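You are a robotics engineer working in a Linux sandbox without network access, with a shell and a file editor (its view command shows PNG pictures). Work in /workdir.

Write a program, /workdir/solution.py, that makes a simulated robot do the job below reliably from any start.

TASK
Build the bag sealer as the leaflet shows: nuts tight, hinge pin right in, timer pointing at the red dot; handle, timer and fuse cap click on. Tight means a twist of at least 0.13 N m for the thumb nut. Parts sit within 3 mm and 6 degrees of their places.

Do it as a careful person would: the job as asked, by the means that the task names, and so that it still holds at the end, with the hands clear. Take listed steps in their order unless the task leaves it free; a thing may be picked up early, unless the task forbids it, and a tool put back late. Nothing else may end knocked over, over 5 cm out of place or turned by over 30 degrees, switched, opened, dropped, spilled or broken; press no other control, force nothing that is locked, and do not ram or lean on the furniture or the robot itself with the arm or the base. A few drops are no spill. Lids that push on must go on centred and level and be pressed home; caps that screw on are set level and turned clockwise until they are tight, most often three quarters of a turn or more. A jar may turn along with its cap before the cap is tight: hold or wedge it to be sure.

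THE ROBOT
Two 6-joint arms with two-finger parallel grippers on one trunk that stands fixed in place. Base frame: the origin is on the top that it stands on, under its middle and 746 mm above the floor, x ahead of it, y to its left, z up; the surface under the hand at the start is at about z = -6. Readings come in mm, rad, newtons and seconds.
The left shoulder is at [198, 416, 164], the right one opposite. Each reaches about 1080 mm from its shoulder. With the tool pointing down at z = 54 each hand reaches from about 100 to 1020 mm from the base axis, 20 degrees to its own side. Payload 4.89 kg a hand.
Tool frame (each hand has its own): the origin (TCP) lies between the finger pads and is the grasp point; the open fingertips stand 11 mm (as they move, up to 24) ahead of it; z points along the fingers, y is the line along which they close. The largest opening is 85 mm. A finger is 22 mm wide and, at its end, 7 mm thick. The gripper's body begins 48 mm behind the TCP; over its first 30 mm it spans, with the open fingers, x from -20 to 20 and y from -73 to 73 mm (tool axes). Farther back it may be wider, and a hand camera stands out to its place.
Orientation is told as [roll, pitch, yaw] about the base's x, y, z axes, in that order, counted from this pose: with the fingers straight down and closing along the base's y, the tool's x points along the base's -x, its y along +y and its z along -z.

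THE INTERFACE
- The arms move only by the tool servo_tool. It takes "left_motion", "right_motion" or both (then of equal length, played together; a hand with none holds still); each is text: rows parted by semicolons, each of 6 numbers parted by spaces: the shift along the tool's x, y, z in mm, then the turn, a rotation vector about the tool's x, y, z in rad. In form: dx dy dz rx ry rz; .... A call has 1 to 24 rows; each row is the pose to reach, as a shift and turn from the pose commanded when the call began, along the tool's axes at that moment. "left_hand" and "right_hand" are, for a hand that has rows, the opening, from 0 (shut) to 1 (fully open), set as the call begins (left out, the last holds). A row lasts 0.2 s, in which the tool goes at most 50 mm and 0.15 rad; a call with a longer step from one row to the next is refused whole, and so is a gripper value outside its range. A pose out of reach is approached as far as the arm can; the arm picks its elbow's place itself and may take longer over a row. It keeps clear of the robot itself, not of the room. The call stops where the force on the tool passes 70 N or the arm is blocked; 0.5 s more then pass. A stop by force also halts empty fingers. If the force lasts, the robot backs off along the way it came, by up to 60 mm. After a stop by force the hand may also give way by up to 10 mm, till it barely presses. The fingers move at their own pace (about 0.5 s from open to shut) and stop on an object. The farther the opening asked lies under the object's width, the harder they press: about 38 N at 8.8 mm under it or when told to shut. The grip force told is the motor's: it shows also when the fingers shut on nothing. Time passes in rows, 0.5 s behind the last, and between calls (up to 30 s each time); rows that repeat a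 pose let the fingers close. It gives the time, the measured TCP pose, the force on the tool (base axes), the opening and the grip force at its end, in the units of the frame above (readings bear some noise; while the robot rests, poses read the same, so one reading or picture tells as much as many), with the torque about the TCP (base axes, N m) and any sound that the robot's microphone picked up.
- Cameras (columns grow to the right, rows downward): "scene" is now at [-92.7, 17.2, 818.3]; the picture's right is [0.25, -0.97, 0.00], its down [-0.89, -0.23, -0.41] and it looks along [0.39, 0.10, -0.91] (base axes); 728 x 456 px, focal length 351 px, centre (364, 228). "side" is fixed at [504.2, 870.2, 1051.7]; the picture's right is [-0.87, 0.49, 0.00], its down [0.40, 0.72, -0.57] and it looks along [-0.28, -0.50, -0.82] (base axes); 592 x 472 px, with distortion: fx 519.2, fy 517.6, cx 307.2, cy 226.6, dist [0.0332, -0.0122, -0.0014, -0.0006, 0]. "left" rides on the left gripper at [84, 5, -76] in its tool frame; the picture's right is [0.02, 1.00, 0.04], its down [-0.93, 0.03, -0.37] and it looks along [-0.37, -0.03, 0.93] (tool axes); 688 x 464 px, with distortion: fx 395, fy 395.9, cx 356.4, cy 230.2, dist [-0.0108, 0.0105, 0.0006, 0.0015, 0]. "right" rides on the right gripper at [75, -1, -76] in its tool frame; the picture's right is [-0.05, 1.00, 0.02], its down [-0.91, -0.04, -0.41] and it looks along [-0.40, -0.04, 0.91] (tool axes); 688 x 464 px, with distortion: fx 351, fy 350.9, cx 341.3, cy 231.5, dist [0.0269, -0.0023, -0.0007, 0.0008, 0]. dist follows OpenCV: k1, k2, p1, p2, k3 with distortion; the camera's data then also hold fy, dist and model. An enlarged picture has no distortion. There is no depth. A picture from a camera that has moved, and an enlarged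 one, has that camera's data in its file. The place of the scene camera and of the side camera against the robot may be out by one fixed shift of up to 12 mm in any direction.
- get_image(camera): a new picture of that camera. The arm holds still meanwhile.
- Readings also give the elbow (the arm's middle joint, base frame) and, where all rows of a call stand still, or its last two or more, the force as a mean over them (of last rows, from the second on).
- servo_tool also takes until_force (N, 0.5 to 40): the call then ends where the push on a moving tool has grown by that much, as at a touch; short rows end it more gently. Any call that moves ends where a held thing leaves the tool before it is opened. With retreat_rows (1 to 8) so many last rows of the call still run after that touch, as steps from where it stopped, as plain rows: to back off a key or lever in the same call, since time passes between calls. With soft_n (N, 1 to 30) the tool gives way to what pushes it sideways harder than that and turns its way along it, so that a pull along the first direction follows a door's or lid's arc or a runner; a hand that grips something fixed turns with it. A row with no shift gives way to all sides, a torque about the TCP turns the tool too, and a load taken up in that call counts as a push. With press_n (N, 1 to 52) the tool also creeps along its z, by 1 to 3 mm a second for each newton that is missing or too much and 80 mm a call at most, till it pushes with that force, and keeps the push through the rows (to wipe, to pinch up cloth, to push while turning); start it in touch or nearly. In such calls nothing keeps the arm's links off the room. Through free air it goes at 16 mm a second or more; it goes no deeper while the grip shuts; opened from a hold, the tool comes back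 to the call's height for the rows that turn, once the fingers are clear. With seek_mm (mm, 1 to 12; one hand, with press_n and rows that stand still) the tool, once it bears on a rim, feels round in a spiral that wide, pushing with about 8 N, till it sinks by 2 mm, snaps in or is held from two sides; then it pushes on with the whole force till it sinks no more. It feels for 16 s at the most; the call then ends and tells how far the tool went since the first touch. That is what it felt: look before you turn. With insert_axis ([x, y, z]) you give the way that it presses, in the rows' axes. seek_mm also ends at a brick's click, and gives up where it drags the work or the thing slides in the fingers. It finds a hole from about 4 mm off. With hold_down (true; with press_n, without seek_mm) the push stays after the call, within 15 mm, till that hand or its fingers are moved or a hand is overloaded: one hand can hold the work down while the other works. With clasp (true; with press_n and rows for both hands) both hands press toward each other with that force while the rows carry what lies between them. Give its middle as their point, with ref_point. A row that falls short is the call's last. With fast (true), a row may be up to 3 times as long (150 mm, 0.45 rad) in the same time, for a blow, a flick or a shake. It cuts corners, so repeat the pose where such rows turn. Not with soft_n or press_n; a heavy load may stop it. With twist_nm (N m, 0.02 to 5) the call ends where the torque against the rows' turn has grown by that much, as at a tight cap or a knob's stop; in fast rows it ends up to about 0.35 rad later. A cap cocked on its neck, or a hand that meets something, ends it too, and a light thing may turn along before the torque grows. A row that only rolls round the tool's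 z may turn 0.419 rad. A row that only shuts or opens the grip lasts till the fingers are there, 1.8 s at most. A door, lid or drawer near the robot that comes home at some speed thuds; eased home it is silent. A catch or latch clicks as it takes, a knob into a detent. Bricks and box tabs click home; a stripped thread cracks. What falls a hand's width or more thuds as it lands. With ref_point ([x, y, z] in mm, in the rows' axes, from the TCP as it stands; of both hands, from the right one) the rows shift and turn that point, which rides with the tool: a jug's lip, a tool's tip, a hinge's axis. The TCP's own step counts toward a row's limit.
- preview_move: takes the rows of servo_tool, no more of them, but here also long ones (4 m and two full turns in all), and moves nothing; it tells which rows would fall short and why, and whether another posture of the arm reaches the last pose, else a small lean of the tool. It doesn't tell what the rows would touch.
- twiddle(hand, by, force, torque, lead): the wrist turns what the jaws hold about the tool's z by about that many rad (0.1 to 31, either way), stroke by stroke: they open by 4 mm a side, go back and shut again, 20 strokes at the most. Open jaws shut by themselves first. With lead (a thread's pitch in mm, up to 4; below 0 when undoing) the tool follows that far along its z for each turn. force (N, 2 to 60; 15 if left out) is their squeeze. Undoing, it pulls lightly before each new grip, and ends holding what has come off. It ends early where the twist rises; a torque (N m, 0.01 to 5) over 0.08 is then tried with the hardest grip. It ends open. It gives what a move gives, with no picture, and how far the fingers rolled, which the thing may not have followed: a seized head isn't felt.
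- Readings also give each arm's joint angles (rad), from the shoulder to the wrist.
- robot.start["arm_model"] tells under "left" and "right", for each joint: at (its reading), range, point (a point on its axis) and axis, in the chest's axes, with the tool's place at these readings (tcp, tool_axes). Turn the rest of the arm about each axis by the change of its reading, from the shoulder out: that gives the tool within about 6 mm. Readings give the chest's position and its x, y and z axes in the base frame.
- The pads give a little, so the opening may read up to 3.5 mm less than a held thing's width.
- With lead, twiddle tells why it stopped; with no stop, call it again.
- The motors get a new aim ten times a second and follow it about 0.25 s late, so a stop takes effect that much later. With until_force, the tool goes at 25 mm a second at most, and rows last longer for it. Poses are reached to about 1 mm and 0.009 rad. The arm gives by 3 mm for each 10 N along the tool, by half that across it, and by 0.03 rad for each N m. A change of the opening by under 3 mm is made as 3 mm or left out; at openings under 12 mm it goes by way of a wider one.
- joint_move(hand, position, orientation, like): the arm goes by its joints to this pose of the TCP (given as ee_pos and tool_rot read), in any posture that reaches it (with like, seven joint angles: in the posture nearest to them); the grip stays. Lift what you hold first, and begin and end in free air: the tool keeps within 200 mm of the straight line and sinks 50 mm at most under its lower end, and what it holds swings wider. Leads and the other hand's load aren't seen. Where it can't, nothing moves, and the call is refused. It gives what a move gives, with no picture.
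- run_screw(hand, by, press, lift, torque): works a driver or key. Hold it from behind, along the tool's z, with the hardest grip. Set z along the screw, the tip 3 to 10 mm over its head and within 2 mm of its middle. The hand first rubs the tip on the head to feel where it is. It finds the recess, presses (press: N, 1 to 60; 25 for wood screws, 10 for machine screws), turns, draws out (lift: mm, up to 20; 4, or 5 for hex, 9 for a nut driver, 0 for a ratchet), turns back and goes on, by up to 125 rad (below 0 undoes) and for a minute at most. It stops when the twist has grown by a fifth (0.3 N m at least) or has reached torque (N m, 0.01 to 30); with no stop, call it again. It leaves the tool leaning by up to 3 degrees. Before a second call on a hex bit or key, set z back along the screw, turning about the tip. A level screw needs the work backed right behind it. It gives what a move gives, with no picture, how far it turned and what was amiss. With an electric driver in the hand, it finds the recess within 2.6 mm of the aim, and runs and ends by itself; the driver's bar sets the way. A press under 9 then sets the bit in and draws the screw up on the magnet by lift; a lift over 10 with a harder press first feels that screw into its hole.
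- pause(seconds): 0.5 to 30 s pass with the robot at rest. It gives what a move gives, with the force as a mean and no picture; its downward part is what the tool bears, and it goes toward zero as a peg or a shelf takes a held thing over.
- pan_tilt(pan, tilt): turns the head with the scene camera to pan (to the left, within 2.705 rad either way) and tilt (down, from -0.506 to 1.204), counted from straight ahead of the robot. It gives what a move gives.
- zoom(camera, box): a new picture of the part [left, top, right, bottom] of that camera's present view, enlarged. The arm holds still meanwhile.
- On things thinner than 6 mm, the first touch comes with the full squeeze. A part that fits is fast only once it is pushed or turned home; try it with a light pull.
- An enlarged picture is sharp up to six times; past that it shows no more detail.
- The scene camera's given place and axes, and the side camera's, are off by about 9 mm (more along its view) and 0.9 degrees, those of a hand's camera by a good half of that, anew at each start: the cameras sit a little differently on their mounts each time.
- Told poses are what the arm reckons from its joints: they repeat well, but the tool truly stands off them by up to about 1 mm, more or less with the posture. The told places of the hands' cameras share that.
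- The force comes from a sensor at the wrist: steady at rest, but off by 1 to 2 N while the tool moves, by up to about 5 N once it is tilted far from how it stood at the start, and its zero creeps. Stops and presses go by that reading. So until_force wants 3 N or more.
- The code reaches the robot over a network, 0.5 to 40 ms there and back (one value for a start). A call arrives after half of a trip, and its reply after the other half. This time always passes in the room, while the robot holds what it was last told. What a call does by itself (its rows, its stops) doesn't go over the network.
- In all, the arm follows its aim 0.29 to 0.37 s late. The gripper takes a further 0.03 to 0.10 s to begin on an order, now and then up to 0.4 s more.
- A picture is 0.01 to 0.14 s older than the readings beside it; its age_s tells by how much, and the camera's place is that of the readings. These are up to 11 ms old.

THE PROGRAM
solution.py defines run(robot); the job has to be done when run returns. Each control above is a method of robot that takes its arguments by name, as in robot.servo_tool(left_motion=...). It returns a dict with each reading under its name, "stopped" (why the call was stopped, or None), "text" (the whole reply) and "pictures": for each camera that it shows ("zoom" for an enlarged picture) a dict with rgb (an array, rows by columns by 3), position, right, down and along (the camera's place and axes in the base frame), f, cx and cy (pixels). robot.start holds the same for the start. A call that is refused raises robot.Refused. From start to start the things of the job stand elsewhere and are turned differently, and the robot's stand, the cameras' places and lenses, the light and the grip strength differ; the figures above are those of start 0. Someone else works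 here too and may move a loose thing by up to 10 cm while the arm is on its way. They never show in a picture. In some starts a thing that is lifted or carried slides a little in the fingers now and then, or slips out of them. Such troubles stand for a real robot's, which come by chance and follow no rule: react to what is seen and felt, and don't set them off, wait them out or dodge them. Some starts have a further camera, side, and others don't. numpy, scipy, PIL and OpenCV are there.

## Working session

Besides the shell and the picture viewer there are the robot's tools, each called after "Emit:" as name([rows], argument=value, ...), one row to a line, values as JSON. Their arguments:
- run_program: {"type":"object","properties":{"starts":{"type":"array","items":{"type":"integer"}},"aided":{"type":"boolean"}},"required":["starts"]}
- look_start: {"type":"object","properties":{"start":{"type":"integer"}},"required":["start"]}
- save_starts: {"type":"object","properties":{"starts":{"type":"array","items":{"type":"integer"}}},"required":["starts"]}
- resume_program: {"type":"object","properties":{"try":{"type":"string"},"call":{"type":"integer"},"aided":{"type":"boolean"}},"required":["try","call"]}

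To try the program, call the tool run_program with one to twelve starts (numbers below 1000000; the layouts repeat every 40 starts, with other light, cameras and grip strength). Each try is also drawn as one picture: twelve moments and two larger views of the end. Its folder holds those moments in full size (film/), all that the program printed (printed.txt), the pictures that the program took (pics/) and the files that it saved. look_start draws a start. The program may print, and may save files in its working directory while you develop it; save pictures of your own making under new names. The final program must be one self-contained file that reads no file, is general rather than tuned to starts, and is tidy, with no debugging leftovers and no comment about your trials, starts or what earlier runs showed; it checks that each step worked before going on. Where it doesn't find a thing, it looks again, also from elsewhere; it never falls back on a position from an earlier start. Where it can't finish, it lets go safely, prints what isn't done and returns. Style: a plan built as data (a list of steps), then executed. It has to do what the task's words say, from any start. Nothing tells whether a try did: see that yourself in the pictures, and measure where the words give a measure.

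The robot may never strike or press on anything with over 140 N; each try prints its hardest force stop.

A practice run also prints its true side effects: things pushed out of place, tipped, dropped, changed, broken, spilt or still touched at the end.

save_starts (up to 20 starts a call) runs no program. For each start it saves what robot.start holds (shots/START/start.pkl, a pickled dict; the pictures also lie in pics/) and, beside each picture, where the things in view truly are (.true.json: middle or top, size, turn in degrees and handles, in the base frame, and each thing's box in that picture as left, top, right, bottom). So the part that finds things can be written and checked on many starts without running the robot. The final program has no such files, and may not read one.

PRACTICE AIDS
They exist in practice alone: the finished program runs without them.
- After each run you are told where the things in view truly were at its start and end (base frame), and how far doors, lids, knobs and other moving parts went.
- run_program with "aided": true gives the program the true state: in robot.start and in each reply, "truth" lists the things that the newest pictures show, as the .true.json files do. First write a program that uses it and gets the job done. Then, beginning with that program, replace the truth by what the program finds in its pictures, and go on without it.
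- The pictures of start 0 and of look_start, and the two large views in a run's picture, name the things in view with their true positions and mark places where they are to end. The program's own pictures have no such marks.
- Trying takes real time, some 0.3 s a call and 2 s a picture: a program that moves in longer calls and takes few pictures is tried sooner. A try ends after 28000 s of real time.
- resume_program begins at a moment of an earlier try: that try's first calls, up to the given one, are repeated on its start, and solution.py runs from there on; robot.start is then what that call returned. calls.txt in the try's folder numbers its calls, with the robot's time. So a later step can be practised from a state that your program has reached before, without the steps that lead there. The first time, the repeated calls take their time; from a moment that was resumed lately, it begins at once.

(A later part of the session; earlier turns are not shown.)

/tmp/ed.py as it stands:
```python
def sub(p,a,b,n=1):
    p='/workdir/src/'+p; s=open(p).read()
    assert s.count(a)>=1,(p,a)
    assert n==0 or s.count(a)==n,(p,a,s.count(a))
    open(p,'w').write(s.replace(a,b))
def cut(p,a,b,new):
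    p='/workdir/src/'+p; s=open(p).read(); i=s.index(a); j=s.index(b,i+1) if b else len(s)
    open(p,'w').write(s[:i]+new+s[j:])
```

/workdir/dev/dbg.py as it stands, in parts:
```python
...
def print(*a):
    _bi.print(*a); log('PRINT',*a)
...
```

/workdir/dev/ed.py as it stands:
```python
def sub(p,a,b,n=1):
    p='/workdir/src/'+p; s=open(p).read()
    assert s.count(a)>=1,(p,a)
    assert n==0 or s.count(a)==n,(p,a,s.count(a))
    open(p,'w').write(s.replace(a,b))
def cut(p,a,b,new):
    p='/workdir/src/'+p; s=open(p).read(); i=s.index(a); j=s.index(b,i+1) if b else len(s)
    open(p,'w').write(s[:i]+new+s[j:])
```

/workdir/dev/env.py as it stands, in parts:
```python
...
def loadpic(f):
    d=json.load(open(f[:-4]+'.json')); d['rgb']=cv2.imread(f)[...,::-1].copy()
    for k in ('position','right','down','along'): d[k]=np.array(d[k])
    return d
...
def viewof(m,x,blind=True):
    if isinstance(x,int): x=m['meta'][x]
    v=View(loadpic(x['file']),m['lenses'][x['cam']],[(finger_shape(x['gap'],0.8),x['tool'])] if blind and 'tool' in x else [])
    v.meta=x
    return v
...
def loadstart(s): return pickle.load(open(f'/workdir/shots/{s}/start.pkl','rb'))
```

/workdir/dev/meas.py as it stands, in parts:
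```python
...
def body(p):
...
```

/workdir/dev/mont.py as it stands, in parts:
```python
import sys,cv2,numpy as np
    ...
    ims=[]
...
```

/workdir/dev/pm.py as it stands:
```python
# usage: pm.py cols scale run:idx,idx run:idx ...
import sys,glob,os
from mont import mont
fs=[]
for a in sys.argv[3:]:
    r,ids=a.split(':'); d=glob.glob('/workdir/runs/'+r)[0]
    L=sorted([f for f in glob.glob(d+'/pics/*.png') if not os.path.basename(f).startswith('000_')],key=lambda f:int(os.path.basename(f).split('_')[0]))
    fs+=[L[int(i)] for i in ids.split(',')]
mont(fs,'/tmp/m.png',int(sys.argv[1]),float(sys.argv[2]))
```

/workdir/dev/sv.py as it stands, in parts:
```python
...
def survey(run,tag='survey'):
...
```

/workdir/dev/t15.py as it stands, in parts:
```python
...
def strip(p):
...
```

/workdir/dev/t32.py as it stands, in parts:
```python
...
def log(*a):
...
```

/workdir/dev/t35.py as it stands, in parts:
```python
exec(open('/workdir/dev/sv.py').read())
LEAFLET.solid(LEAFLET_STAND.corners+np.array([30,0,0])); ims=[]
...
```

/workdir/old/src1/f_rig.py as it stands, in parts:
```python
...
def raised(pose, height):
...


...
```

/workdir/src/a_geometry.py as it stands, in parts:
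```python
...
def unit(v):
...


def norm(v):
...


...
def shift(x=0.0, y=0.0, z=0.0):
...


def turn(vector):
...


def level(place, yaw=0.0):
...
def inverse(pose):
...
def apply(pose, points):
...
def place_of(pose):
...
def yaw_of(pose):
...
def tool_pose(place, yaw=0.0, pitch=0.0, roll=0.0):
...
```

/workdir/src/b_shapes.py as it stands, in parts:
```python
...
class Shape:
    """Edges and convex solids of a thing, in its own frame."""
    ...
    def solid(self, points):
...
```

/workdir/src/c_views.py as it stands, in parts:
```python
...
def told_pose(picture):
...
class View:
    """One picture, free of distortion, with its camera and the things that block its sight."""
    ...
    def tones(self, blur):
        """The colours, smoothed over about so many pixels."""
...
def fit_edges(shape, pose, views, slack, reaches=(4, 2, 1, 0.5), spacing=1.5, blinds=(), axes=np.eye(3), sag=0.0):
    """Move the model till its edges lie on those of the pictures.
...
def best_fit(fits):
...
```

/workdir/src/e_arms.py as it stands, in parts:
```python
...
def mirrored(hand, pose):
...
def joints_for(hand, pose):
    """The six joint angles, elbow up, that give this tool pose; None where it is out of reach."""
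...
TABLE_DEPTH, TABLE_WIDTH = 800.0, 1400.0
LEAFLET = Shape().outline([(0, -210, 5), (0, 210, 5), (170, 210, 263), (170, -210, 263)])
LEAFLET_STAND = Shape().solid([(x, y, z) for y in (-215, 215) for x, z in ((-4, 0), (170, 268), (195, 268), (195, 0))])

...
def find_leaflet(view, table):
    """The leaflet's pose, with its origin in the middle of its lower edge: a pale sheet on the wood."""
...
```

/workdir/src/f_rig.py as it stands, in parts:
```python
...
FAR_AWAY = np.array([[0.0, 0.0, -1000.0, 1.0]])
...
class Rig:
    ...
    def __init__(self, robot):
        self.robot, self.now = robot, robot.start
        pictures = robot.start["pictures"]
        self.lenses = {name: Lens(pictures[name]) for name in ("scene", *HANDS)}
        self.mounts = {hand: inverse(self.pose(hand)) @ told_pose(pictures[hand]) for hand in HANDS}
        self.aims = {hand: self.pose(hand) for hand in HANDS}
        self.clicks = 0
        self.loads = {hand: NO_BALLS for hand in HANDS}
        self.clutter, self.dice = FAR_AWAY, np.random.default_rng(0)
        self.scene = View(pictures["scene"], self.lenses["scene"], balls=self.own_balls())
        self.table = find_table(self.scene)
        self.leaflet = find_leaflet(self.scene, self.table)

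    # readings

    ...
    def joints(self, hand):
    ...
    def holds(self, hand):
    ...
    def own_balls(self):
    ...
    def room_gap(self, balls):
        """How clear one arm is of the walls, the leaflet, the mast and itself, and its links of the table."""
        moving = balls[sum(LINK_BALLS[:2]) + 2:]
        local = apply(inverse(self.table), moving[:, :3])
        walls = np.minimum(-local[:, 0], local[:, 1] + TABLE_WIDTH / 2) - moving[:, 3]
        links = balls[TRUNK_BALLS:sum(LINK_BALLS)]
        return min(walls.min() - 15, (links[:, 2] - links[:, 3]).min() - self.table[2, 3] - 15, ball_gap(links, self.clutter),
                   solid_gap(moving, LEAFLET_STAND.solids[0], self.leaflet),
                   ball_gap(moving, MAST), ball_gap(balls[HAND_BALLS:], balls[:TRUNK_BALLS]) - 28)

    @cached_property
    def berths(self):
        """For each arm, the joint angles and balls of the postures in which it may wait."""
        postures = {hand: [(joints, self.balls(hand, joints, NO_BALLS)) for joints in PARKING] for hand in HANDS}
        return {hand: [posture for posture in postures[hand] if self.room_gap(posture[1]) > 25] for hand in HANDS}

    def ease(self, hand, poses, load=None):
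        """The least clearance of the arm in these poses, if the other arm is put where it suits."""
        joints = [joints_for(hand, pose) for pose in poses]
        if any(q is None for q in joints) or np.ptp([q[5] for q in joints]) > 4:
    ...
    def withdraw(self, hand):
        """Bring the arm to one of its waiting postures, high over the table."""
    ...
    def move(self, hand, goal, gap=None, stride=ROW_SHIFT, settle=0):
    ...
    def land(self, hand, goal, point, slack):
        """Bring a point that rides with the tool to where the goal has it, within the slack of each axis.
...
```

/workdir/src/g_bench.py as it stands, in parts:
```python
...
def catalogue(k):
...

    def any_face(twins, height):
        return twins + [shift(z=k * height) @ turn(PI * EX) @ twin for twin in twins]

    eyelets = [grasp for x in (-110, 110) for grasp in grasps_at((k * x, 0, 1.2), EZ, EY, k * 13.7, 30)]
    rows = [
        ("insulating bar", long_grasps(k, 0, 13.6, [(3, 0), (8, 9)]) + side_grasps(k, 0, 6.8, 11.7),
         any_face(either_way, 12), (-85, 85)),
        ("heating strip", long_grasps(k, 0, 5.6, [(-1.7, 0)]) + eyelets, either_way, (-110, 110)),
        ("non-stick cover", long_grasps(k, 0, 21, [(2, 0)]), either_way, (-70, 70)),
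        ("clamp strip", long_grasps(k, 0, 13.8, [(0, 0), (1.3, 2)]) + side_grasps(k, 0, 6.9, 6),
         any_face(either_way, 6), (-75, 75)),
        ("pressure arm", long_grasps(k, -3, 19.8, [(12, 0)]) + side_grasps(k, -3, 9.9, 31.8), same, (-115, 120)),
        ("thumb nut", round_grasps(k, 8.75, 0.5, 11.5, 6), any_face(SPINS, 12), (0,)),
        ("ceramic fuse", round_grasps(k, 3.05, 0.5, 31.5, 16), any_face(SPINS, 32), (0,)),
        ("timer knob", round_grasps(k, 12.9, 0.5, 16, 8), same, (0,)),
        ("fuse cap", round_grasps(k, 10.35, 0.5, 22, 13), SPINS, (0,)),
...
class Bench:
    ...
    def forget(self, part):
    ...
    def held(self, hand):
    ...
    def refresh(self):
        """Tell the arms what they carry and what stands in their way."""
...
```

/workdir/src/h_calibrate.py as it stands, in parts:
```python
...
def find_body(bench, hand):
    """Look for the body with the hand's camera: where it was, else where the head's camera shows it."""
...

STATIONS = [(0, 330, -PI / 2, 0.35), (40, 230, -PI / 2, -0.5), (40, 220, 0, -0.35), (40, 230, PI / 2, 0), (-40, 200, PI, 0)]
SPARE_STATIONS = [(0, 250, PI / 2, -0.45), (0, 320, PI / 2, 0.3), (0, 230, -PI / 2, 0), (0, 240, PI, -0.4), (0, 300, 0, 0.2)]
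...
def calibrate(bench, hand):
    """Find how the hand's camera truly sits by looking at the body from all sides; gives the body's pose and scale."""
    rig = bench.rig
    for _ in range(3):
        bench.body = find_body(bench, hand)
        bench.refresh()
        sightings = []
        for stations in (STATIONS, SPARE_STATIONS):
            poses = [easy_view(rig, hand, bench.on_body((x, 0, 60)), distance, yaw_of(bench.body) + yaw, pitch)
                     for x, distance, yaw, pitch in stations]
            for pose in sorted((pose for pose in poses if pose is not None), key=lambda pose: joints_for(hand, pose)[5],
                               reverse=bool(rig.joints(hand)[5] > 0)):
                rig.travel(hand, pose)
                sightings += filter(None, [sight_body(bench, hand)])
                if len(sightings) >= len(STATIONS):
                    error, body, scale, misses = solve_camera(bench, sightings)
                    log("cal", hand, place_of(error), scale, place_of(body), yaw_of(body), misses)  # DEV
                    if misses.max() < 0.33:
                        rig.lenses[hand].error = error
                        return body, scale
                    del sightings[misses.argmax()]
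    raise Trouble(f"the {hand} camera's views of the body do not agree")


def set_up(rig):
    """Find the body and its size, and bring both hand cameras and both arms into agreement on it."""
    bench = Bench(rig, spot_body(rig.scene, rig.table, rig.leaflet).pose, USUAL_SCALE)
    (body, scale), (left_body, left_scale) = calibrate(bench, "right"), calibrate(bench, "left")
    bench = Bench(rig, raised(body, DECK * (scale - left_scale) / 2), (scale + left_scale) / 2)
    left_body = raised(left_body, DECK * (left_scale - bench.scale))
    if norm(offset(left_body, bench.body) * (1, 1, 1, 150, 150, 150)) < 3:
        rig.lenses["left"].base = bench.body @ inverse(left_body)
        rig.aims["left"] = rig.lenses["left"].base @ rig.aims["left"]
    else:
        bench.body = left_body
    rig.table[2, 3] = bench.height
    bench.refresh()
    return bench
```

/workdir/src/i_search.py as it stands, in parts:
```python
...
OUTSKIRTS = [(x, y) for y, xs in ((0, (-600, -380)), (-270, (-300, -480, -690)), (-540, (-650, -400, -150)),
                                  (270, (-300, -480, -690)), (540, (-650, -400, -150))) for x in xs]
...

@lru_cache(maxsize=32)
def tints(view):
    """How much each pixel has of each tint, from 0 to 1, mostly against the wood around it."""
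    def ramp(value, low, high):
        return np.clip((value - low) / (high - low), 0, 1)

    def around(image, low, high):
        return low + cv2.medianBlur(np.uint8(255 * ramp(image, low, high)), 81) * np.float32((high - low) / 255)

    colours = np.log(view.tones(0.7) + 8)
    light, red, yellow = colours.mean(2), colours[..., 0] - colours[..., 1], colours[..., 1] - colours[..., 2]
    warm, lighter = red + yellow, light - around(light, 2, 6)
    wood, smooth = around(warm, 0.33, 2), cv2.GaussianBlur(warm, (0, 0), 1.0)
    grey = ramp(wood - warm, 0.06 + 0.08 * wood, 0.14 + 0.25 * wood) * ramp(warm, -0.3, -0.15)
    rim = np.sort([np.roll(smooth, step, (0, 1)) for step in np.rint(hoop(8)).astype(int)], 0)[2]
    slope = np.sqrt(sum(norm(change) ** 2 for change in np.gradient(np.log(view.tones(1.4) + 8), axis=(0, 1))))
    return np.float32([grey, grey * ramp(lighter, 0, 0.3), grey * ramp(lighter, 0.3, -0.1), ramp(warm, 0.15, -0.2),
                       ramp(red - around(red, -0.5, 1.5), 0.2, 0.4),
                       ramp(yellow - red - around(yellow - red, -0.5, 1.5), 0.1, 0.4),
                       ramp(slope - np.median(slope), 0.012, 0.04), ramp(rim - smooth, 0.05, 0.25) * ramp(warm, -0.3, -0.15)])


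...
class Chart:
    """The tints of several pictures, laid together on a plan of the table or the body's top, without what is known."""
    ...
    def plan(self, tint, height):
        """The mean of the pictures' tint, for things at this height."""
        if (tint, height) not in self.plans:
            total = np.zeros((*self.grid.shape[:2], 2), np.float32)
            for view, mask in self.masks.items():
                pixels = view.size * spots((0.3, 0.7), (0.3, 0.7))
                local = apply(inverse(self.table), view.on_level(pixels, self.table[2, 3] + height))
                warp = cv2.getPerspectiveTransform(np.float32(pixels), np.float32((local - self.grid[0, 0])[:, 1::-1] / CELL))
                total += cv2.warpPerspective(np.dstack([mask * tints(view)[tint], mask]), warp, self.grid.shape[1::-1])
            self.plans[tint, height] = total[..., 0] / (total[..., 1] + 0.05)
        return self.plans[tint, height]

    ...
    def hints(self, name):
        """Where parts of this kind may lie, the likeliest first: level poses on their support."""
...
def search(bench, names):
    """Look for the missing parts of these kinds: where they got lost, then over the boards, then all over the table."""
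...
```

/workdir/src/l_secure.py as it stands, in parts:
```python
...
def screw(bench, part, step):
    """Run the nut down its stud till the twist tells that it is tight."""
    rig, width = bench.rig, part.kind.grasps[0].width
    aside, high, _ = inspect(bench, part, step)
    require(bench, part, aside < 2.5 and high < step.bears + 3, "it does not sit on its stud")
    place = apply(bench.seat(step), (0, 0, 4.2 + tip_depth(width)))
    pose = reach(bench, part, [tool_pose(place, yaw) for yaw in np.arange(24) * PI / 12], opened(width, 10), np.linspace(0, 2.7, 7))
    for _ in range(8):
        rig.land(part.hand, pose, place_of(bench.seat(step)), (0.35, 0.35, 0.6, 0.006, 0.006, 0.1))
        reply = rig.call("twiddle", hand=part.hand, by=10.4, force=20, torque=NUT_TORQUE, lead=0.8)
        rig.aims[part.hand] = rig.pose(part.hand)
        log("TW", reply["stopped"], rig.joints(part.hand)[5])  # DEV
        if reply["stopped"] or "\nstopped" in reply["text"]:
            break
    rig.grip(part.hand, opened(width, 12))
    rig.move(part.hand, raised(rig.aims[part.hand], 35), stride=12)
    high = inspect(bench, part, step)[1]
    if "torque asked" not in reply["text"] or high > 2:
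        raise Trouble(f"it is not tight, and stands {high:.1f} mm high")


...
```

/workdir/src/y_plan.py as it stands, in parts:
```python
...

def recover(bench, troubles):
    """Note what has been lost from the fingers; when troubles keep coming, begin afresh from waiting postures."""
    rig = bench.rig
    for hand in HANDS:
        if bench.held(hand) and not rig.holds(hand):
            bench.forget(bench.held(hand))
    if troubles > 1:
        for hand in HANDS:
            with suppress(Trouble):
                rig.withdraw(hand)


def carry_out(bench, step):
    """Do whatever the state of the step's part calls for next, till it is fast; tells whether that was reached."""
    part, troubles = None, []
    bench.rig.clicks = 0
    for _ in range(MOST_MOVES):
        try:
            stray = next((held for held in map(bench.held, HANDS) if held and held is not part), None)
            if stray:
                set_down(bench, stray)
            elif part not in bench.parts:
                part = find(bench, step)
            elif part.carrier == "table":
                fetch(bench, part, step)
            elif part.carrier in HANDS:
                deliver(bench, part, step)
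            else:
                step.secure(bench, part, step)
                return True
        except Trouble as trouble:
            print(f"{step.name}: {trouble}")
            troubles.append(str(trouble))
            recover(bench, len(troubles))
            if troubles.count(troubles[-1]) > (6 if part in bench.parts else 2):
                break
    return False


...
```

```bash
cd /workdir/dev && cp -r ../src ../old/src_013 && cat > /tmp/e1.py <<'EOF'
import sys; sys.path.insert(0,'/workdir/dev')
from ed import *
# A
sub('i_search.py','''@lru_cache(maxsize=32)
def tints(view):
    """How much each pixel has of each tint, from 0 to 1, mostly against the wood around it."""''','''@lru_cache(maxsize=len(OUTSKIRTS))
def tints(view):
    """How much each pixel has of each tint, from 0 to 255, mostly against the wood around it."""''')
sub('i_search.py','''    colours = np.log(view.tones(0.7) + 8)
''','''    colours, softer = (np.log(cv2.GaussianBlur(np.float32(view.rgb), (0, 0), blur) + 8) for blur in (0.7, 1.4))
''')
sub('i_search.py','np.gradient(np.log(view.tones(1.4) + 8), axis=(0, 1))','np.gradient(softer, axis=(0, 1))')
sub('i_search.py','''    return np.float32([grey, grey * ramp(lighter, 0, 0.3), grey * ramp(lighter, 0.3, -0.1), ramp(warm, 0.15, -0.2),
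                       ramp(red - around(red, -0.5, 1.5), 0.2, 0.4),
                       ramp(yellow - red - around(yellow - red, -0.5, 1.5), 0.1, 0.4),
                       ramp(slope - np.median(slope), 0.012, 0.04), ramp(rim - smooth, 0.05, 0.25) * ramp(warm, -0.3, -0.15)])
''','''    shares = [grey, grey * ramp(lighter, 0, 0.3), grey * ramp(lighter, 0.3, -0.1), ramp(warm, 0.15, -0.2),
              ramp(red - around(red, -0.5, 1.5), 0.2, 0.4), ramp(yellow - red - around(yellow - red, -0.5, 1.5), 0.1, 0.4),
              ramp(slope - np.median(slope), 0.012, 0.04), ramp(rim - smooth, 0.05, 0.25) * ramp(warm, -0.3, -0.15)]
    return [np.uint8(255 * share + 0.5) for share in shares]
''')
sub('i_search.py','np.dstack([mask * tints(view)[tint], mask])','np.dstack([mask * tints(view)[tint] / 255, mask])')
# B
sub('f_rig.py','''        """How clear one arm is of the walls, the leaflet, the mast and itself, and its links of the table."""''','''        """How clear one arm is of the walls and their shelf, the leaflet, the mast and itself, and its links of the table."""''')
sub('f_rig.py','''        local = apply(inverse(self.table), moving[:, :3])
        walls = np.minimum(-local[:, 0], local[:, 1] + TABLE_WIDTH / 2) - moving[:, 3]
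''','''        x, y, z = apply(inverse(self.table), moving[:, :3]).T
        shelf = np.maximum(-255 - x, 0.93 * (625 - 0.38 * x - z))
        walls = np.min([-x - 15, y + TABLE_WIDTH / 2 - 15, shelf], 0) - moving[:, 3]
''')
sub('f_rig.py','return min(walls.min() - 15, ','return min(walls.min(), ')
# D
sub('g_bench.py','[(-1.7, 0)]','[(-2.8, 0)]')
EOF
python3 /tmp/e1.py; cat t35.py t32.py fake.py; sed -n 1,58p ../src/e_arms.py
```

```text
exec(open('/workdir/dev/sv.py').read())
LEAFLET.solid(LEAFLET_STAND.corners+np.array([30,0,0])); ims=[]
for run in ('013_start11','013_start3','013_start7','013_start145'):
    m,b,V=survey(run,'none'); rig=b.rig; C=[]
    for x in m['meta']:
        if x['cam'] in HANDS and not x['file'].endswith('zoom.png') or x['cam'] in HANDS and json.load(open(x['file'][:-4]+'.json'))['f']<480:
            j=json.load(open(x['file'][:-4]+'.json')); P=told_pose(j); l=apply(inverse(P),apply(rig.leaflet,[(170,-210,263),(170,210,263),(85,-210,134),(85,210,134),(170,0,263),(0,210,0),(0,-210,0)]))
            n=((np.abs(l[:,:2]/np.maximum(l[:,2:],1)*j['f'])<(330,220)).all(1)).sum(); C.append((n,x))
    C.sort(key=lambda c:-c[0]); W=[viewof(m,x) for n,x in C[:8]]
    f=fit_edges(LEAFLET,rig.leaflet,W,(20,20,20,0.01,0.1,0.1),(25,18,12,8,5,3,2),6,axes=rig.leaflet[:3,:3])
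    print(run,[c[0] for c in C[:8]],f.score,f.count,apply(inverse(rig.leaflet)@f.pose,[(0,-210,5),(0,210,5),(170,210,263),(170,-210,263)]).round().tolist())
    ims.append(np.hstack([draw(w,[(LEAFLET,rig.leaflet)],0.6,10,14) for w in W[:3]]))
cv2.imwrite('/tmp/m.png',np.vstack(ims))
# kinematic smoke test of the whole plan with perfect sight
exec(open('/workdir/dev/sv.py').read())
Rig.travel=_tr
VERB=os.environ.get('V')
def log(*a):
    if VERB and str(a[0]).startswith(('choice','handing')): print(round(time.process_time()),*a)
_fe=fit_edges
def perfect():
    global fit_edges,fit_part,with_pointer
    fit_edges=lambda shape,pose,*a,**k: Fit(pose.copy(),.8,500,0.,.8)
    fit_part=lambda kind,pose,*a,**k: Fit(pose.copy(),.8,500,0.,.8)
    with_pointer=lambda k,p,v:p
Rig.look=lambda s,*a,**k: type('V',(),dict(pose=np.eye(4)))()
Rig.holds=lambda s,h:True
Fake.twiddle=lambda s,**k: dict(s.now,stopped='x',text='torque asked')
_pick=pick
def pick(b,p,c):
    b.rig.robot.width=c.width
    try: _pick(b,p,c)
    finally: b.rig.robot.width=0
_insp=inspect
def inspect(b,p,s):
    if p.kind.name=='hinge pin' and not hasattr(p,'seen'): p.seen=1; b.put(p,b.seat(s)@shift(z=1.9))
    else: b.put(p,b.seat(s))
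    return _insp(b,p,s)
_press=press
def press(b,*a):
    _press(b,*a); b.rig.clicks=1; return 0
for run in (sys.argv[3:] or RUNS[int(sys.argv[1])::int(sys.argv[2])]):
    fit_edges=_fe
    m,b0,V=survey(run); s=int(run.split('start')[1])
    rig=Rig(Fake(s%40)); rig.table=m['table']; rig.leaflet=m['leaflet']; bench=Bench(rig,m['body'].copy(),m['scale'])
    A=[]
    for t in m['all']:
        if t['name'] in bench.kinds and not any(u['name']==t['name'] and norm(np.array(u['centre'])-t['centre'])<8 for u in A): A.append(t)
    for t in A:
        k=bench.kinds[t['name']]; P=true_pose(bench,t); c=np.array(t['centre'])
        if t['tilt']>45 or k.name=='pressure arm':
            R=[r for y in ([0] if k.round else np.arange(0,PI,PI/30)) for r in rests(k,level(c,y)) if abs(np.degrees(np.arccos(np.clip(r[2,2],-1,1)))-t['tilt'])<45]
            P=best_fit([_fe(k.shape,shift(*c-apply(r,k.shape.middle))@r,[v for v in V if v.inside(c[None])[0]][:2],(2,2,2,.01,.01,.2),(5,3,1.5),4) for r in R]).pose
        bench.put(Part(k,P),P)
    perfect(); bench.boards.append(rig.clutter); out=[]
    for st in PLAN:
        if not any(p.kind.name==st.name and p.carrier=='table' for p in bench.parts): out.append('-'); continue
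        t0=time.time(); t1=rig.robot.t; ok=carry_out(bench,st); out.append(f"{'ok' if ok else 'FAIL'}:{time.time()-t0:.0f}/{rig.robot.t-t1:.0f}")
    clear_hands(rig,bench); print(run,*out,flush=True)
# kinematic stand-in for the robot (no pictures, no contacts)
class Fake:
    class Refused(Exception): pass
    def __init__(s,n): s.start=loadstart(n); s.now=dict(s.start); s.t=0
    def P(s,h): r=s.now[h+'_tool_rot']; return tool_pose(s.now[h+'_ee_pos'],r[2],r[1],r[0])
    def servo_tool(s,**a):
        s.now=dict(s.now,stopped=None,text='')
        for h in HANDS:
            if h+'_motion' in a:
                rows=np.array([r.split() for r in a[h+'_motion'].split(';')],float); s.t+=0.2*len(rows)+0.5
                assert len(rows)<=24
                last=np.eye(4)
                for r in rows:
                    Q=shift(*r[:3])@turn(r[3:]); d=inverse(last)@Q; last=Q
                    assert norm(place_of(d))<=50 and norm(turn_of(d))<=0.1501,(r,)
                Q=s.P(h)@last; s.now[h+'_ee_pos']=place_of(Q); s.now[h+'_tool_rot']=Rotation.from_matrix((Q@DOWN)[:3,:3]).as_euler('xyz')
                q=joints_for(h,Q); assert q is not None; s.now[h+'_joint angles']=np.insert(q,2,0)
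                if h+'_hand' in a: s.now[h+'_finger_gap']=max(85*a[h+'_hand'],getattr(s,'width',0)-1.5)
        return s.now
    def zoom(s,camera,box): return dict(s.now,pictures={'zoom':s.start['pictures'][camera]})
    def get_image(s,camera): return dict(s.now,pictures={camera:s.start['pictures'][camera]})
_tr=Rig.travel
def _travel(self,hand,goal,*a,**k):
    c=self.route(hand,goal)
    if c[0]<0: print('\n   ROUTE',hand,round(c[0],1),place_of(self.pose(hand)),self.joints(hand),place_of(goal),joints_for(hand,goal),round(self.ease(hand,[goal])))
    return _tr(self,hand,goal,*a,**k)
Rig.travel=_travel
# ---------------------------------------------------------------- the arms and the room

ARM_FOOT = np.array([60.0, -420.0, 164.0])      # the right arm's; the left arm is its mirror image
MIRROR = np.diag([1.0, -1.0, 1.0, 1.0])
UPPER_ARM, FOREARM, SIDESTEP, WRIST, HAND = 425.0, 392.0, 134.0, 100.0, 242.0
JOINT_LOW = np.array([-2.9, -1.2, 0.3, -1.0, 0.35, -2.98])
JOINT_HIGH = np.array([2.9, 1.8, 2.75, 4.5, 2.8, 2.98])
MAST = np.array([(0, 0, 30, 58), (0, 0, 95, 45), (60, 0, 105, 32)]
                + [(20 - 0.25 * z, 0, z, 26) for z in range(130, 700, 35)], float)


def mirrored(hand, pose):
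    return pose if hand == "right" else MIRROR @ pose @ MIRROR


def joints_for(hand, pose):
    """The six joint angles, elbow up, that give this tool pose; None where it is out of reach."""
    pose = mirrored(hand, pose)
    ahead = pose[:3, 2]
    wrist = place_of(pose) - HAND * ahead - ARM_FOOT
    if norm(wrist[:2]) < SIDESTEP + 30:
        return None
    swing = np.arctan2(wrist[1], wrist[0]) - np.arcsin(SIDESTEP / norm(wrist[:2]))
    out, side = heading(swing), heading(swing + PI / 2)
    link = unit(np.cross(ahead, side))
    far, high = (wrist - WRIST * link) @ out, (wrist - WRIST * link)[2]
    bend = (far ** 2 + high ** 2 - UPPER_ARM ** 2 - FOREARM ** 2) / (2 * UPPER_ARM * FOREARM)
    elbow = np.arccos(np.clip(bend, -1, 1))
    lift = np.arctan2(far, high) - np.arctan2(FOREARM * np.sin(elbow), UPPER_ARM + FOREARM * bend)
    joints = np.array([swing, lift, elbow, lift + elbow + np.arctan2(link[2], link @ out), np.arccos(ahead @ side),
                       np.arctan2(-np.cross(ahead, link) @ pose[:3, 0], -link @ pose[:3, 0])])
    return joints if ((joints > JOINT_LOW) & (joints < JOINT_HIGH)).all() else None


def arm_chain(joints):
    """The right arm at these joint angles: its links as (from, to, radius), and its tool pose."""
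    swing, lift, bend, nod, tilt, roll = joints
    out, side = heading(swing), heading(swing + PI / 2)
    elbow = ARM_FOOT + UPPER_ARM * (np.sin(lift) * out + np.cos(lift) * EZ)
    knuckle = elbow + FOREARM * (np.sin(lift + bend) * out + np.cos(lift + bend) * EZ)
    link = np.cos(nod - lift - bend) * out + np.sin(nod - lift - bend) * EZ
    wrist = knuckle + SIDESTEP * side + WRIST * link
    ahead = np.cos(tilt) * side + np.sin(tilt) * np.cross(side, link)
    links = [(ARM_FOOT - 140 * EZ, ARM_FOOT + 15 * EZ, 72), (ARM_FOOT, ARM_FOOT + 155 * side, 66),
             (ARM_FOOT + 138 * side, elbow + 138 * side, 50), (elbow + 155 * side, elbow, 68),
             (elbow + 7 * side, knuckle + 7 * side, 44), (knuckle - 12 * side, knuckle + SIDESTEP * side, 48),
             (wrist - 118 * link, wrist, 48), (wrist - 18 * ahead, wrist + 150 * ahead, 46)]
    return links, frame(wrist + HAND * ahead, -np.cos(roll) * link - np.sin(roll) * np.cross(ahead, link), ahead)


def pose_for(hand, joints):
    return mirrored(hand, arm_chain(joints)[1])


NO_BALLS = np.zeros((0, 4))
LINK_BALLS = (4, 4, 9, 4, 9, 4, 3, 5)
TRUNK_BALLS = sum(LINK_BALLS[:3])
HAND_BALLS = sum(LINK_BALLS[:6])
```

```bash
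cd /workdir/dev && cat > /tmp/e2.py <<'EOF'
import sys; sys.path.insert(0,'/workdir/dev')
from ed import *
sub('h_calibrate.py','''STATIONS = [(0, 330''','''def align_room(bench):
    """Shift the room as the head's camera saw it, so that the body in that picture stands where it truly does."""
    rig = bench.rig
    start = raised(bench.body, rig.table[2, 3] - bench.body[2, 3])
    fit = best_fit([fit_edges(bench.rough_shape, shift(x, y) @ start, [rig.scene], (15, 15, 0, 0, 0, 0.02), (10, 6, 4, 4), 4)
                    for x, y in itertools.product((-16, 0, 16), repeat=2)])
    error = place_of(bench.body) - place_of(fit.pose)
    log("align", fit.score, fit.count, error)  # DEV
    if fit.score > 0.25 and norm(error) < 40:
        rig.scene.pose, rig.table, rig.leaflet = (shift(*error) @ pose for pose in (rig.scene.pose, rig.table, rig.leaflet))
        rig.berths = rig.find_berths()


STATIONS = [(0, 330''')
sub('h_calibrate.py','''        bench.body = find_body(bench, hand)
        bench.refresh()
''','''        bench.body = find_body(bench, hand)
        bench.refresh()
        align_room(bench)
''')
sub('h_calibrate.py','''    rig.table[2, 3] = bench.height
''','''    align_room(bench)
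    rig.table[2, 3] = bench.height
''')
sub('f_rig.py','''    @cached_property
    def berths(self):''','''    def find_berths(self):''')
sub('f_rig.py','''        self.leaflet = find_leaflet(self.scene, self.table)
''','''        self.leaflet = find_leaflet(self.scene, self.table)
        self.berths = self.find_berths()
''')
EOF
python3 /tmp/e2.py; cat > t37.py <<'EOF'
exec(open('/workdir/dev/sv.py').read())
log=print
LEAFLET.solid(LEAFLET_STAND.corners+np.array([30,0,0])); ims=[]
for run in ('013_start11','013_start3','013_start7','013_start145','013_start130','013_start28','013_start24','013_start6'):
    m,b,V=survey(run,'none'); rig=b.rig; C=[]
    s=int(run.split('start')[1])
    rig.now=m['meta'][0]['now']; rig.loads={h:NO_BALLS for h in HANDS}; rig.clutter=FAR_AWAY
    rig.now=loadstart(s%40)
    rig.scene=View(loadpic(m['dir']+'/pics/000_scene.png'),m['lenses']['scene'],balls=rig.own_balls())
    for x in m['meta']:
        if x['cam'] in HANDS and not x['file'].endswith('zoom.png') or x['cam'] in HANDS and json.load(open(x['file'][:-4]+'.json'))['f']<480:
            j=json.load(open(x['file'][:-4]+'.json')); P=told_pose(j); l=apply(inverse(P),apply(rig.leaflet,[(170,-210,263),(170,210,263),(85,-210,134),(85,210,134),(170,0,263),(0,210,0),(0,-210,0)]))
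            n=((np.abs(l[:,:2]/np.maximum(l[:,2:],1)*j['f'])<(330,220)).all(1)).sum(); C.append((n,x))
    C.sort(key=lambda c:-c[0]); W=[viewof(m,x) for n,x in C[:8]]
    f=fit_edges(LEAFLET,rig.leaflet,W,(20,20,20,0.01,0.1,0.1),(25,18,12,8,5,3,2),6,axes=rig.leaflet[:3,:3])
    K=np.array([(0,-210,5),(0,210,5),(170,210,263),(170,-210,263)]); nrm=unit((-263,0,170))
    d0=apply(inverse(rig.leaflet)@f.pose,K)-K
    align_room(b)
    d1=apply(inverse(rig.leaflet)@f.pose,K)-K
    print(run,round(f.score,2),'normal',(d0@nrm).round(),'y',d0[0,1].round(),'->',(d1@nrm).round(),d1[0,1].round())
EOF
python3 t37.py
```

```text
align 0.6627522632782566 859 [-10.43  -3.74   0.  ]
013_start11 0.46 normal [10. 23. 29. 17.] y -8.0 -> [ 2. 14. 21.  8.] -3.0
align 0.6133561076218114 888 [ 3.66 -2.91  0.  ]
013_start3 0.73 normal [ -5.   1.  -7. -13.] y -3.0 -> [ -2.   5.  -3. -10.] -0.0
align 0.5663968875609764 879 [ 0.21 -7.51  0.  ]
013_start7 0.79 normal [ 0. 18. 31. 13.] y -7.0 -> [-1. 17. 30. 12.] 0.0
align 0.5968450428512976 885 [-17.52 -13.54   0.  ]
013_start145 0.66 normal [13. 12. 31. 31.] y -9.0 -> [-2. -2. 17. 17.] 5.0
align 0.6217265108099199 908 [10.87  6.31  0.  ]
013_start130 0.74 normal [ -7. -10.   7.  10.] y 5.0 -> [ 3.  0. 17. 20.] 1.0
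align 0.6644702938369 883 [3.26 2.22 0.  ]
013_start28 0.82 normal [-2. -9. 10. 17.] y -1.0 -> [-0. -7. 13. 19.] -4.0
align 0.5730847604423567 869 [-11.7   -9.59   0.  ]
013_start24 0.76 normal [13.  5.  3. 12.] y -8.0 -> [ 6. -3. -4.  4.] 4.0
align 0.5980779336743258 928 [-17.2    1.72   0.  ]
013_start6 0.4 normal [11. 19.  7. -0.] y 4.0 -> [ -3.   5.  -7. -14.] -1.0
```

```bash
cd /workdir/dev && grep -n "LEAFLET\b" ../src/*.py; cat > /tmp/e3.py <<'EOF'
import sys; sys.path.insert(0,'/workdir/dev')
from ed import *
cut('e_arms.py','LEAFLET = Shape()','LEAFLET_STAND = ','')
sub('e_arms.py','((-4, 0), (170, 268), (195, 268), (195, 0))','((-8, 0), (148, 274), (195, 274), (195, 0))')
# E
sub('l_secure.py','''    for _ in range(8):
        rig.land(part.hand, pose,''','''    for _ in range(8):
        rolled = rig.joints(part.hand)[5] - joints_for(part.hand, pose)[5]
        if abs(rolled) > 2.5:
            rig.move(part.hand, pose @ mirrored(part.hand, turn(rolled / 2 * EZ)))
        rig.land(part.hand, pose,''')
# L
cut('y_plan.py','def recover(','def carry_out(','''def note_losses(bench):
    for hand in HANDS:
        if bench.held(hand) and not bench.rig.holds(hand):
            bench.forget(bench.held(hand))


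def recover(bench, troubles):
    """Note what has been lost from the fingers; when troubles keep coming, begin afresh from waiting postures."""
    note_losses(bench)
    for hand in HANDS * (troubles > 1):
        with suppress(Trouble):
            bench.rig.withdraw(hand)
        note_losses(bench)


''')
EOF
python3 /tmp/e3.py; python3 - <<'EOF'
exec(open('/workdir/dev/env.py').read())
for h in HANDS:
    p=tool_pose((400,0,100),0.3); print(h,joints_for(h,p)[5],joints_for(h,p@mirrored(h,turn(0.5*EZ)))[5])
EOF
grep -h "^TW" ../runs/013_start*/log.txt | head -30; grep -h -B3 -A3 "twidd" ../runs/013_start3/log.txt | cut -c1-330 | head -20
```

```text
../src/e_arms.py:80:LEAFLET = Shape().outline([(0, -210, 5), (0, 210, 5), (170, 210, 263), (170, -210, 263)])
left 0.9396824689564119 1.4396824689564118
right 0.33968246895641196 0.8396824689564119
TW None -0.944
TW None -0.927
TW None -0.935
TW the twist at the wrist rose to the torque asked for -1.948
TW None -1.077
TW None -1.084
TW None -1.073
TW the twist at the wrist rose to the torque asked for -0.241
TW None -0.607
TW None -0.604
TW None -0.607
TW the twist at the wrist rose to the torque asked for -1.225
TW None -1.14
TW None -1.138
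TW None -1.141
TW the twist at the wrist rose to the torque asked for -0.127
TW None -1.049
TW None -1.047
TW None -1.056
TW the twist at the wrist rose to the torque asked for -0.534
TW None -0.956
TW None -0.953
TW None -0.953
TW the twist at the wrist rose to the torque asked for -0.396
TW None 0.867
TW None 0.864
TW None 0.867
TW the twist at the wrist rose to the torque asked for 0.143
TW None 1.03
TW None 1.021
   #469 t=620.9 servo l n=2 p=[429.4,-61.9,87.3] r=[0.0,-0.003,-0.52] F=[0.1,0.8,-0.8] T=[-0.1,0.0,0.01] gap=26.9/0.1 
   #470 t=622.2 servo l n=2 p=[430.2,-62.2,88.2] r=[0.0,-0.003,-0.52] F=[-0.6,0.5,-1.0] T=[-0.08,-0.09,0.01] gap=26.9/0.1 
   #471 t=623.7 servo l n=2 p=[429.5,-62.2,88.0] r=[0.0,-0.003,-0.52] F=[-0.2,0.6,-0.6] T=[-0.09,-0.04,0.01] gap=26.9/0.1 
   #472 t=662.9 twidd hand=left by=10.4 force=20 torque=0.2 lead=0.8 l n=1 p=[429.9,-62.2,86.4] r=[0.005,-0.005,-1.496] F=[-0.4,1.2,-0.9] T=[-0.16,-0.06,0.0] gap=25.7/0.0 fingers rolled: 10.402 | strokes: 5
TW None -0.803
   #473 t=665.5 servo l n=8 p=[430.0,-62.5,88.2] r=[0.002,-0.004,-0.522] F=[-0.4,1.1,-1.0] T=[-0.15,-0.08,0.01] gap=25.7/0.1 
   #474 t=666.7 servo l n=2 p=[429.8,-62.5,88.0] r=[0.002,-0.004,-0.522] F=[-0.7,1.1,-0.7] T=[-0.16,-0.11,0.02] gap=25.7/0.2 
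   #475 t=706.2 twidd hand=left by=10.4 force=20 torque=0.2 lead=0.8 l n=1 p=[429.7,-62.9,86.1] r=[0.01,-0.007,-1.496] F=[-0.2,0.9,-0.5] T=[-0.12,-0.03,0.01] gap=25.7/0.1 fingers rolled: 10.402 | strokes: 5
TW None -0.801
   #476 t=708.8 servo l n=8 p=[429.2,-62.3,88.0] r=[0.007,0.002,-0.522] F=[-0.6,0.4,-0.6] T=[-0.05,-0.1,0.0] gap=25.7/0.0 
   #477 t=710.0 servo l n=2 p=[430.1,-62.4,88.1] r=[0.005,0.0,-0.523] F=[-0.3,0.8,-1.2] T=[-0.12,-0.04,0.02] gap=25.7/0.0 
   #478 t=711.2 servo l n=2 p=[429.4,-62.3,87.9] r=[0.005,0.0,-0.523] F=[0.0,0.6,-0.8] T=[-0.07,0.0,0.0] gap=25.7/0.1 
   #479 t=750.0 twidd hand=left by=10.4 force=20 torque=0.2 lead=0.8 l n=1 p=[430.0,-62.0,85.3] r=[0.002,0.007,-1.505] F=[-0.2,1.0,-0.5] T=[-0.14,-0.03,0.01] gap=25.7/0.1 fingers rolled: 10.402 | strokes: 5
TW None -0.81
   #480 t=752.9 servo l n=9 p=[429.7,-62.0,87.9] r=[0.002,0.005,-0.52] F=[-0.3,0.9,-1.1] T=[-0.13,-0.05,0.01] gap=25.7/0.0 
   #481 t=754.2 servo l n=2 p=[429.6,-62.2,87.8] r=[0.002,0.005,-0.522] F=[-0.1,0.7,-0.9] T=[-0.1,-0.02,0.0] gap=25.7/0.1 
   #482 t=793.9 twidd hand=left by=10.4 force=20 torque=0.2 lead=0.8 l n=1 p=[429.8,-62.7,86.2] r=[-0.012,0.005,-1.499] F=[0.0,1.1,-0.4] T=[-0.16,-0.01,0.02] gap=25.7/0.0 fingers rolled: 10.402 | strokes: 5
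TW None -0.806
   #483 t=796.4 servo l n=8 p=[430.2,-62.7,88.1] r=[-0.003,0.0,-0.522] F=[-0.3,0.4,0.0] T=[-0.05,-0.05,0.02] gap=25.7/0.1 
   #484 t=797.6 servo l n=2 p=[429.6,-62.6,88.1] r=[-0.004,0.0,-0.524] F=[-0.7,0.2,-1.2] T=[-0.02,-0.1,0.01] gap=25.7/0.0 
```

```bash
cd /workdir/dev && grep -l recognise t*.py; ls ../runs | tr '\n' ' '; du -sh ../runs; df -h /workdir | tail -1; grep -h "^hint\|^EXAM\|   pic\|rivals" ../runs/013_start6/log.txt | sed -n '48,125p' | cut -c1-190 | grep -v "^   pic" | tail -32
```

```text
003_start0 004_start8 006_start1 006_start18 006_start6 006_start9 007_start20 007_start24 008_start20 009_start20 009_start24 010_start24 010_start3 010_start7 011_start11 011_start14 011_start17 011_start28 011_start3 011_start5 011_start6 011_start7 012_start120 012_start121 012_start122 012_start128 012_start130 012_start132 012_start133 012_start138 012_start139 012_start145 012_start148 012_start159 013_start11 013_start130 013_start14 013_start145 013_start159 013_start17 013_start24 013_start28 013_start3 013_start5 013_start6 013_start7 014_start11 014_start130 014_start24 014_start28 014_start3 014_start7 2.8G	../runs
/dev/vda        252G  4.5G   77G   6% /
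  rivals [('clam', 1.0, 0.88, 1138), ('insu', 1.0, 0.66, 1154), ('insu', -0.0, 0.41, 1152), ('insu', 0.0, 0.41, 1152), ('clam', 0.0, 0.31, 1141)]
EXAMINED clamp strip -> clamp strip 0.875 0.683 1138 aside 3.817 low 15.671 up [0. 0. 1.] sag 0.0
hint clamp strip 0.882 [ 386.82 -357.95    6.38]
hint clamp strip 0.58 [322.1  178.53  -9.62]
hint clamp strip 0.569 [ 381.42 -375.01   -9.62]
hint insulating bar 0.881 [ 387.76 -363.88    6.38]
  rivals [('clam', 1.0, 0.84, 429), ('insu', 1.0, 0.72, 434), ('insu', 0.0, 0.49, 434), ('insu', -0.0, 0.49, 434), ('clam', -0.0, 0.49, 435)]
  rivals [('insu', 1.0, 0.73, 1138), ('clam', 1.0, 0.57, 1122), ('clam', -0.0, 0.42, 1126), ('clam', 0.0, 0.42, 1126), ('insu', -0.0, 0.4, 1135)]
EXAMINED insulating bar -> insulating bar 0.734 0.72 1138 aside 2.558 low 17.033 up [ 0. -0.  1.] sag 0.0
hint insulating bar 0.493 [ 387.86 -351.72   -1.62]
hint insulating bar 0.459 [ 311.13 -365.89    6.38]
hint insulating bar 0.455 [147.43 373.6   -9.62]
hint heating strip 0.963 [331.17 121.24   6.38]
  rivals [('heat', 1.0, 0.68, 677)]
  rivals [('heat', 1.0, 0.69, 1465)]
EXAMINED heating strip -> heating strip 0.69 0.666 1465 aside 1.726 low 15.999 up [-0.  0.  1.] sag 0.0
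hint non-stick cover 0.796 [ 387.17 -436.87    6.38]
  rivals [('non-', 1.0, 0.76, 1107)]
  rivals [('non-', 1.0, 0.68, 3273)]
EXAMINED non-stick cover -> non-stick cover 0.683 0.551 3273 aside 0.94 low 16.273 up [0. 0. 1.] sag -0.577
hint non-stick cover 0.672 [ 395.99 -403.08   -1.62]
hint non-stick cover 0.657 [327.71 181.44  -9.62]
hint non-stick cover 0.632 [ 229.   -397.12   -1.62]
hint fuse cap 0.99 [144.92 184.89  -9.62]
  rivals [('fuse', 1.0, 0.9, 140), ('fuse', -1.0, 0.67, 187), ('fuse', -0.0, 0.38, 191), ('fuse', 0.0, 0.29, 144)]
  rivals [('fuse', 1.0, 0.85, 282), ('fuse', -1.0, 0.64, 376), ('fuse', -0.0, 0.3, 383), ('fuse', 0.0, 0.3, 337)]
EXAMINED fuse cap -> fuse cap 0.851 0.831 282 aside 2.54 low -0.654 up [-0. -0.  1.] sag 0.0
hint fuse cap 0.714 [142.73 198.72  -1.62]
hint fuse cap 0.501 [149.09 171.37   6.38]
hint fuse cap 0.463 [158.12 191.03   6.38]
hint arm handle 0.926 [508.43 370.03  -9.62]
  rivals [('arm ', -1.0, 0.72, 373), ('arm ', 1.0, 0.67, 261), ('arm ', 0.1, 0.2, 414), ('arm ', 0.0, 0.19, 385)]
```

```bash
cd /workdir/dev && cat > t38.py <<'EOF'
# collect the examine cases of runs
exec(open('/workdir/dev/sv.py').read())
import re
C=[]
for d in sorted(sum((glob.glob('/workdir/runs/'+p) for p in sys.argv[2:]),[])):
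    run=os.path.basename(d)
    if not os.path.exists(d+'/meta.pkl') or not os.path.exists(d+'/log.txt'): continue
    try: m,b,V=survey(run)
    except Exception as e: print(run,e); continue
    V=[v for v in V if v.focal[0]<480 and 'zoom' not in v.meta['file']][:12]; ch=Chart(b,V); H={}
    cur=None
    for l in open(d+'/log.txt'):
        if l.startswith('======='): break
        if l.startswith('hint'):
            g=re.match(r'hint (.*) ([\d.]+) \[(.*)\]',l); cur=dict(run=run,name=g[1],place=np.array(g[3].split(),float),pics=[])
        elif l.startswith('   pic') and cur: cur['pics'].append(int(l.split()[1]))
        elif l.startswith('EXAMINED'):
            n=cur['name']
            if n not in H: H[n]=[h for s,h in itertools.islice(ch.hints(n),12)]
            h=min(H[n],key=lambda h:norm(place_of(h)-cur['place'])) if H[n] else np.eye(4)
            cur['hint']=level(cur['place'],yaw_of(h)); cur['line']=l.strip(); C.append(cur); cur=None
    print(run,len(C),flush=True)
pickle.dump(C,open(sys.argv[1],'wb'))
import resource; print(resource.getrusage(0).ru_maxrss/1e3)
EOF
time python3 t38.py ex13.pkl '013_*' '012_*' 2>&1 | tail -28 | tr '\n' ';'
```

```text
012_start120 0;012_start121 0;012_start122 0;012_start128 0;012_start130 0;012_start132 0;012_start133 0;012_start138 0;012_start139 0;012_start145 0;012_start148 0;012_start159 0;013_start11 15;013_start130 30;013_start145 45;013_start24 60;013_start28 75;013_start3 90;013_start6 115;013_start7 130;357.756;
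real	1m48.568s
user	2m0.434s
sys	0m1.802s
```

```bash
cd /workdir/dev && ls ../runs/013_start14 ../runs/013_start5 | tr '\n' ' '; for s in 14 5 159 17; do grep -c . ../runs/013_start$s/log.txt;  grep "^EXAM" ../runs/013_start$s/log.txt | wc -l; done | tr '\n' ' '; python3 - <<'EOF'
import pickle
C=pickle.load(open('ex13.pkl','rb'))
for i,c in enumerate(C):
    l=c['line'].split('->')[1]
    import re
    sc=float(re.search(r' (0\.\d+)',l)[1])
    if sc<0.66 or 'up [' in l and not re.search(r'1\.\s*\] sag',l): print(i,c['run'][4:],c['pics'],l)
EOF
```

```text
../runs/013_start14: log.txt pics printed.txt solution.py  ../runs/013_start5: log.txt pics printed.txt solution.py 92 0 140 5 87 0 137 2 0 start11 [56, 57, 58, 59]  pressure arm 0.724 0.447 1963 aside 2.406 low 0.462 up [-0.04  1.   -0.  ] sag 0.0
9 start11 [86, 87]  hinge pin 0.797 0.683 384 aside 1.922 low 8.254 up [ 0.97 -0.26 -0.01] sag 0.0
15 start130 [53, 54, 55, 56]  pressure arm 0.575 0.443 1954 aside 6.282 low -0.152 up [ 0.04 -1.    0.07] sag 0.0
24 start130 [83, 84]  hinge pin 0.729 0.585 346 aside 0.521 low 9.618 up [-1.    0.    0.01] sag 0.0
34 start145 [63, 64, 65, 66]  heating strip 0.618 0.562 1379 aside 1.499 low 15.717 up [-0.  0.  1.] sag 0.0
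37 start145 [73, 74]  arm handle 0.58 0.478 550 aside 0.467 low 8.141 up [-0.  0.  1.] sag 0.0
38 start145 [75, 76]  timer knob 0.612 0.549 289 aside 0.28 low 8.374 up [ 0. -0.  1.] sag 0.0
39 start145 [77, 78]  hinge pin 0.729 0.513 353 aside 1.731 low 10.013 up [-1.  0.  0.] sag 0.0
40 start145 [79, 80]  thumb nut 0.599 0.474 236 aside 2.528 low -0.566 up [ 0. -0.  1.] sag 0.0
41 start145 [81, 82]  thumb nut 0.592 0.561 237 aside 1.317 low 8.102 up [-0. -0.  1.] sag 0.0
42 start145 [83, 84]  thumb nut 0.573 0.509 237 aside 1.629 low 7.967 up [-0. -0.  1.] sag 0.0
44 start145 [87, 88]  ceramic fuse 0.964 0.717 39 aside 1.899 low 1.17 up [-1.  0.  0.] sag 0.0
54 start24 [74, 75]  hinge pin 0.767 0.475 375 aside 1.451 low 10.291 up [-1.    0.    0.02] sag 0.0
65 start28 [64, 65, 66, 67]  non-stick cover 0.614 0.543 2812 aside 1.033 low 15.099 up [ 0. -0.  1.] sag -0.763
66 start28 [68, 69]  fuse cap 0.696 0.604 315 aside 3.393 low 0.117 up [-1. -0.  0.] sag 0.0
69 start28 [74, 75]  hinge pin 0.751 0.605 353 aside 0.804 low 8.769 up [-1.   -0.    0.04] sag 0.0
84 start3 [74, 75]  hinge pin 0.809 0.674 381 aside 1.299 low 8.38 up [ 0.97 -0.26 -0.01] sag 0.0
98 start6 [81, 82]  timer knob 0.349 0.243 303 aside 3.639 low 5.657 up [-0. -0.  1.] sag 0.0
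99 start6 [83]  timer knob 0.168 0.028 177 aside 8.027 low 19.273 up [-1.  0. -0.] sag 0.0
100 start6 [84, 85]  timer knob 0.401 0.013 354 aside 5.904 low 1.289 up [-0.99 -0.    0.15] sag 0.0
101 start6 [86, 87]  timer knob 0.224 0.032 311 aside 2.869 low -0.023 up [-1.    0.   -0.09] sag 0.0
102 start6 [88, 89]  hinge pin 0.744 0.599 367 aside 2.554 low 10.147 up [-1.   -0.    0.02] sag 0.0
106 start6 [96, 97]  thumb nut 0.741 0.661 253 aside 1.949 low -0.67 up [-1.  0.  0.] sag 0.0
108 start6 [100, 101]  timer knob 0.241 0.099 355 aside 6.538 low 65.795 up [0.94 0.33 0.  ] sag 0.0
109 start6 [102]  timer knob 0.269 0.152 108 aside 6.941 low 56.015 up [-1.  0.  0.] sag 0.0
110 start6 [103, 104]  timer knob 0.383 0.126 323 aside 2.705 low 56.404 up [-1. -0. -0.] sag 0.0
111 start6 [119, 120]  timer knob 0.401 0.244 352 aside 4.159 low 2.046 up [-0.1   0.22 -0.97] sag 0.0
112 start6 [121]  timer knob 0.261 0.054 82 aside 1.4 low -1.847 up [-1. -0.  0.] sag 0.0
113 start6 [122]  timer knob 0.221 0.031 140 aside 2.372 low 0.393 up [-1.  0.  0.] sag 0.0
114 start6 [123]  timer knob 0.253 0.074 98 aside 2.326 low 13.504 up [-1. -0.  0.] sag 0.0
120 start7 [67, 68, 69, 70]  non-stick cover 0.656 0.387 2829 aside 0.56 low 15.164 up [0. 0. 1.] sag -0.766
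124 start7 [77, 78]  hinge pin 0.725 0.513 361 aside 0.388 low 8.253 up [-1.    0.    0.02] sag 0.0
```

```bash
cd /workdir/dev && python3 pm.py 4 0.45 013_start6:81,82,119,120 013_start28:68,69,321,322,323,324,325,326
```

```text
(no output)
```

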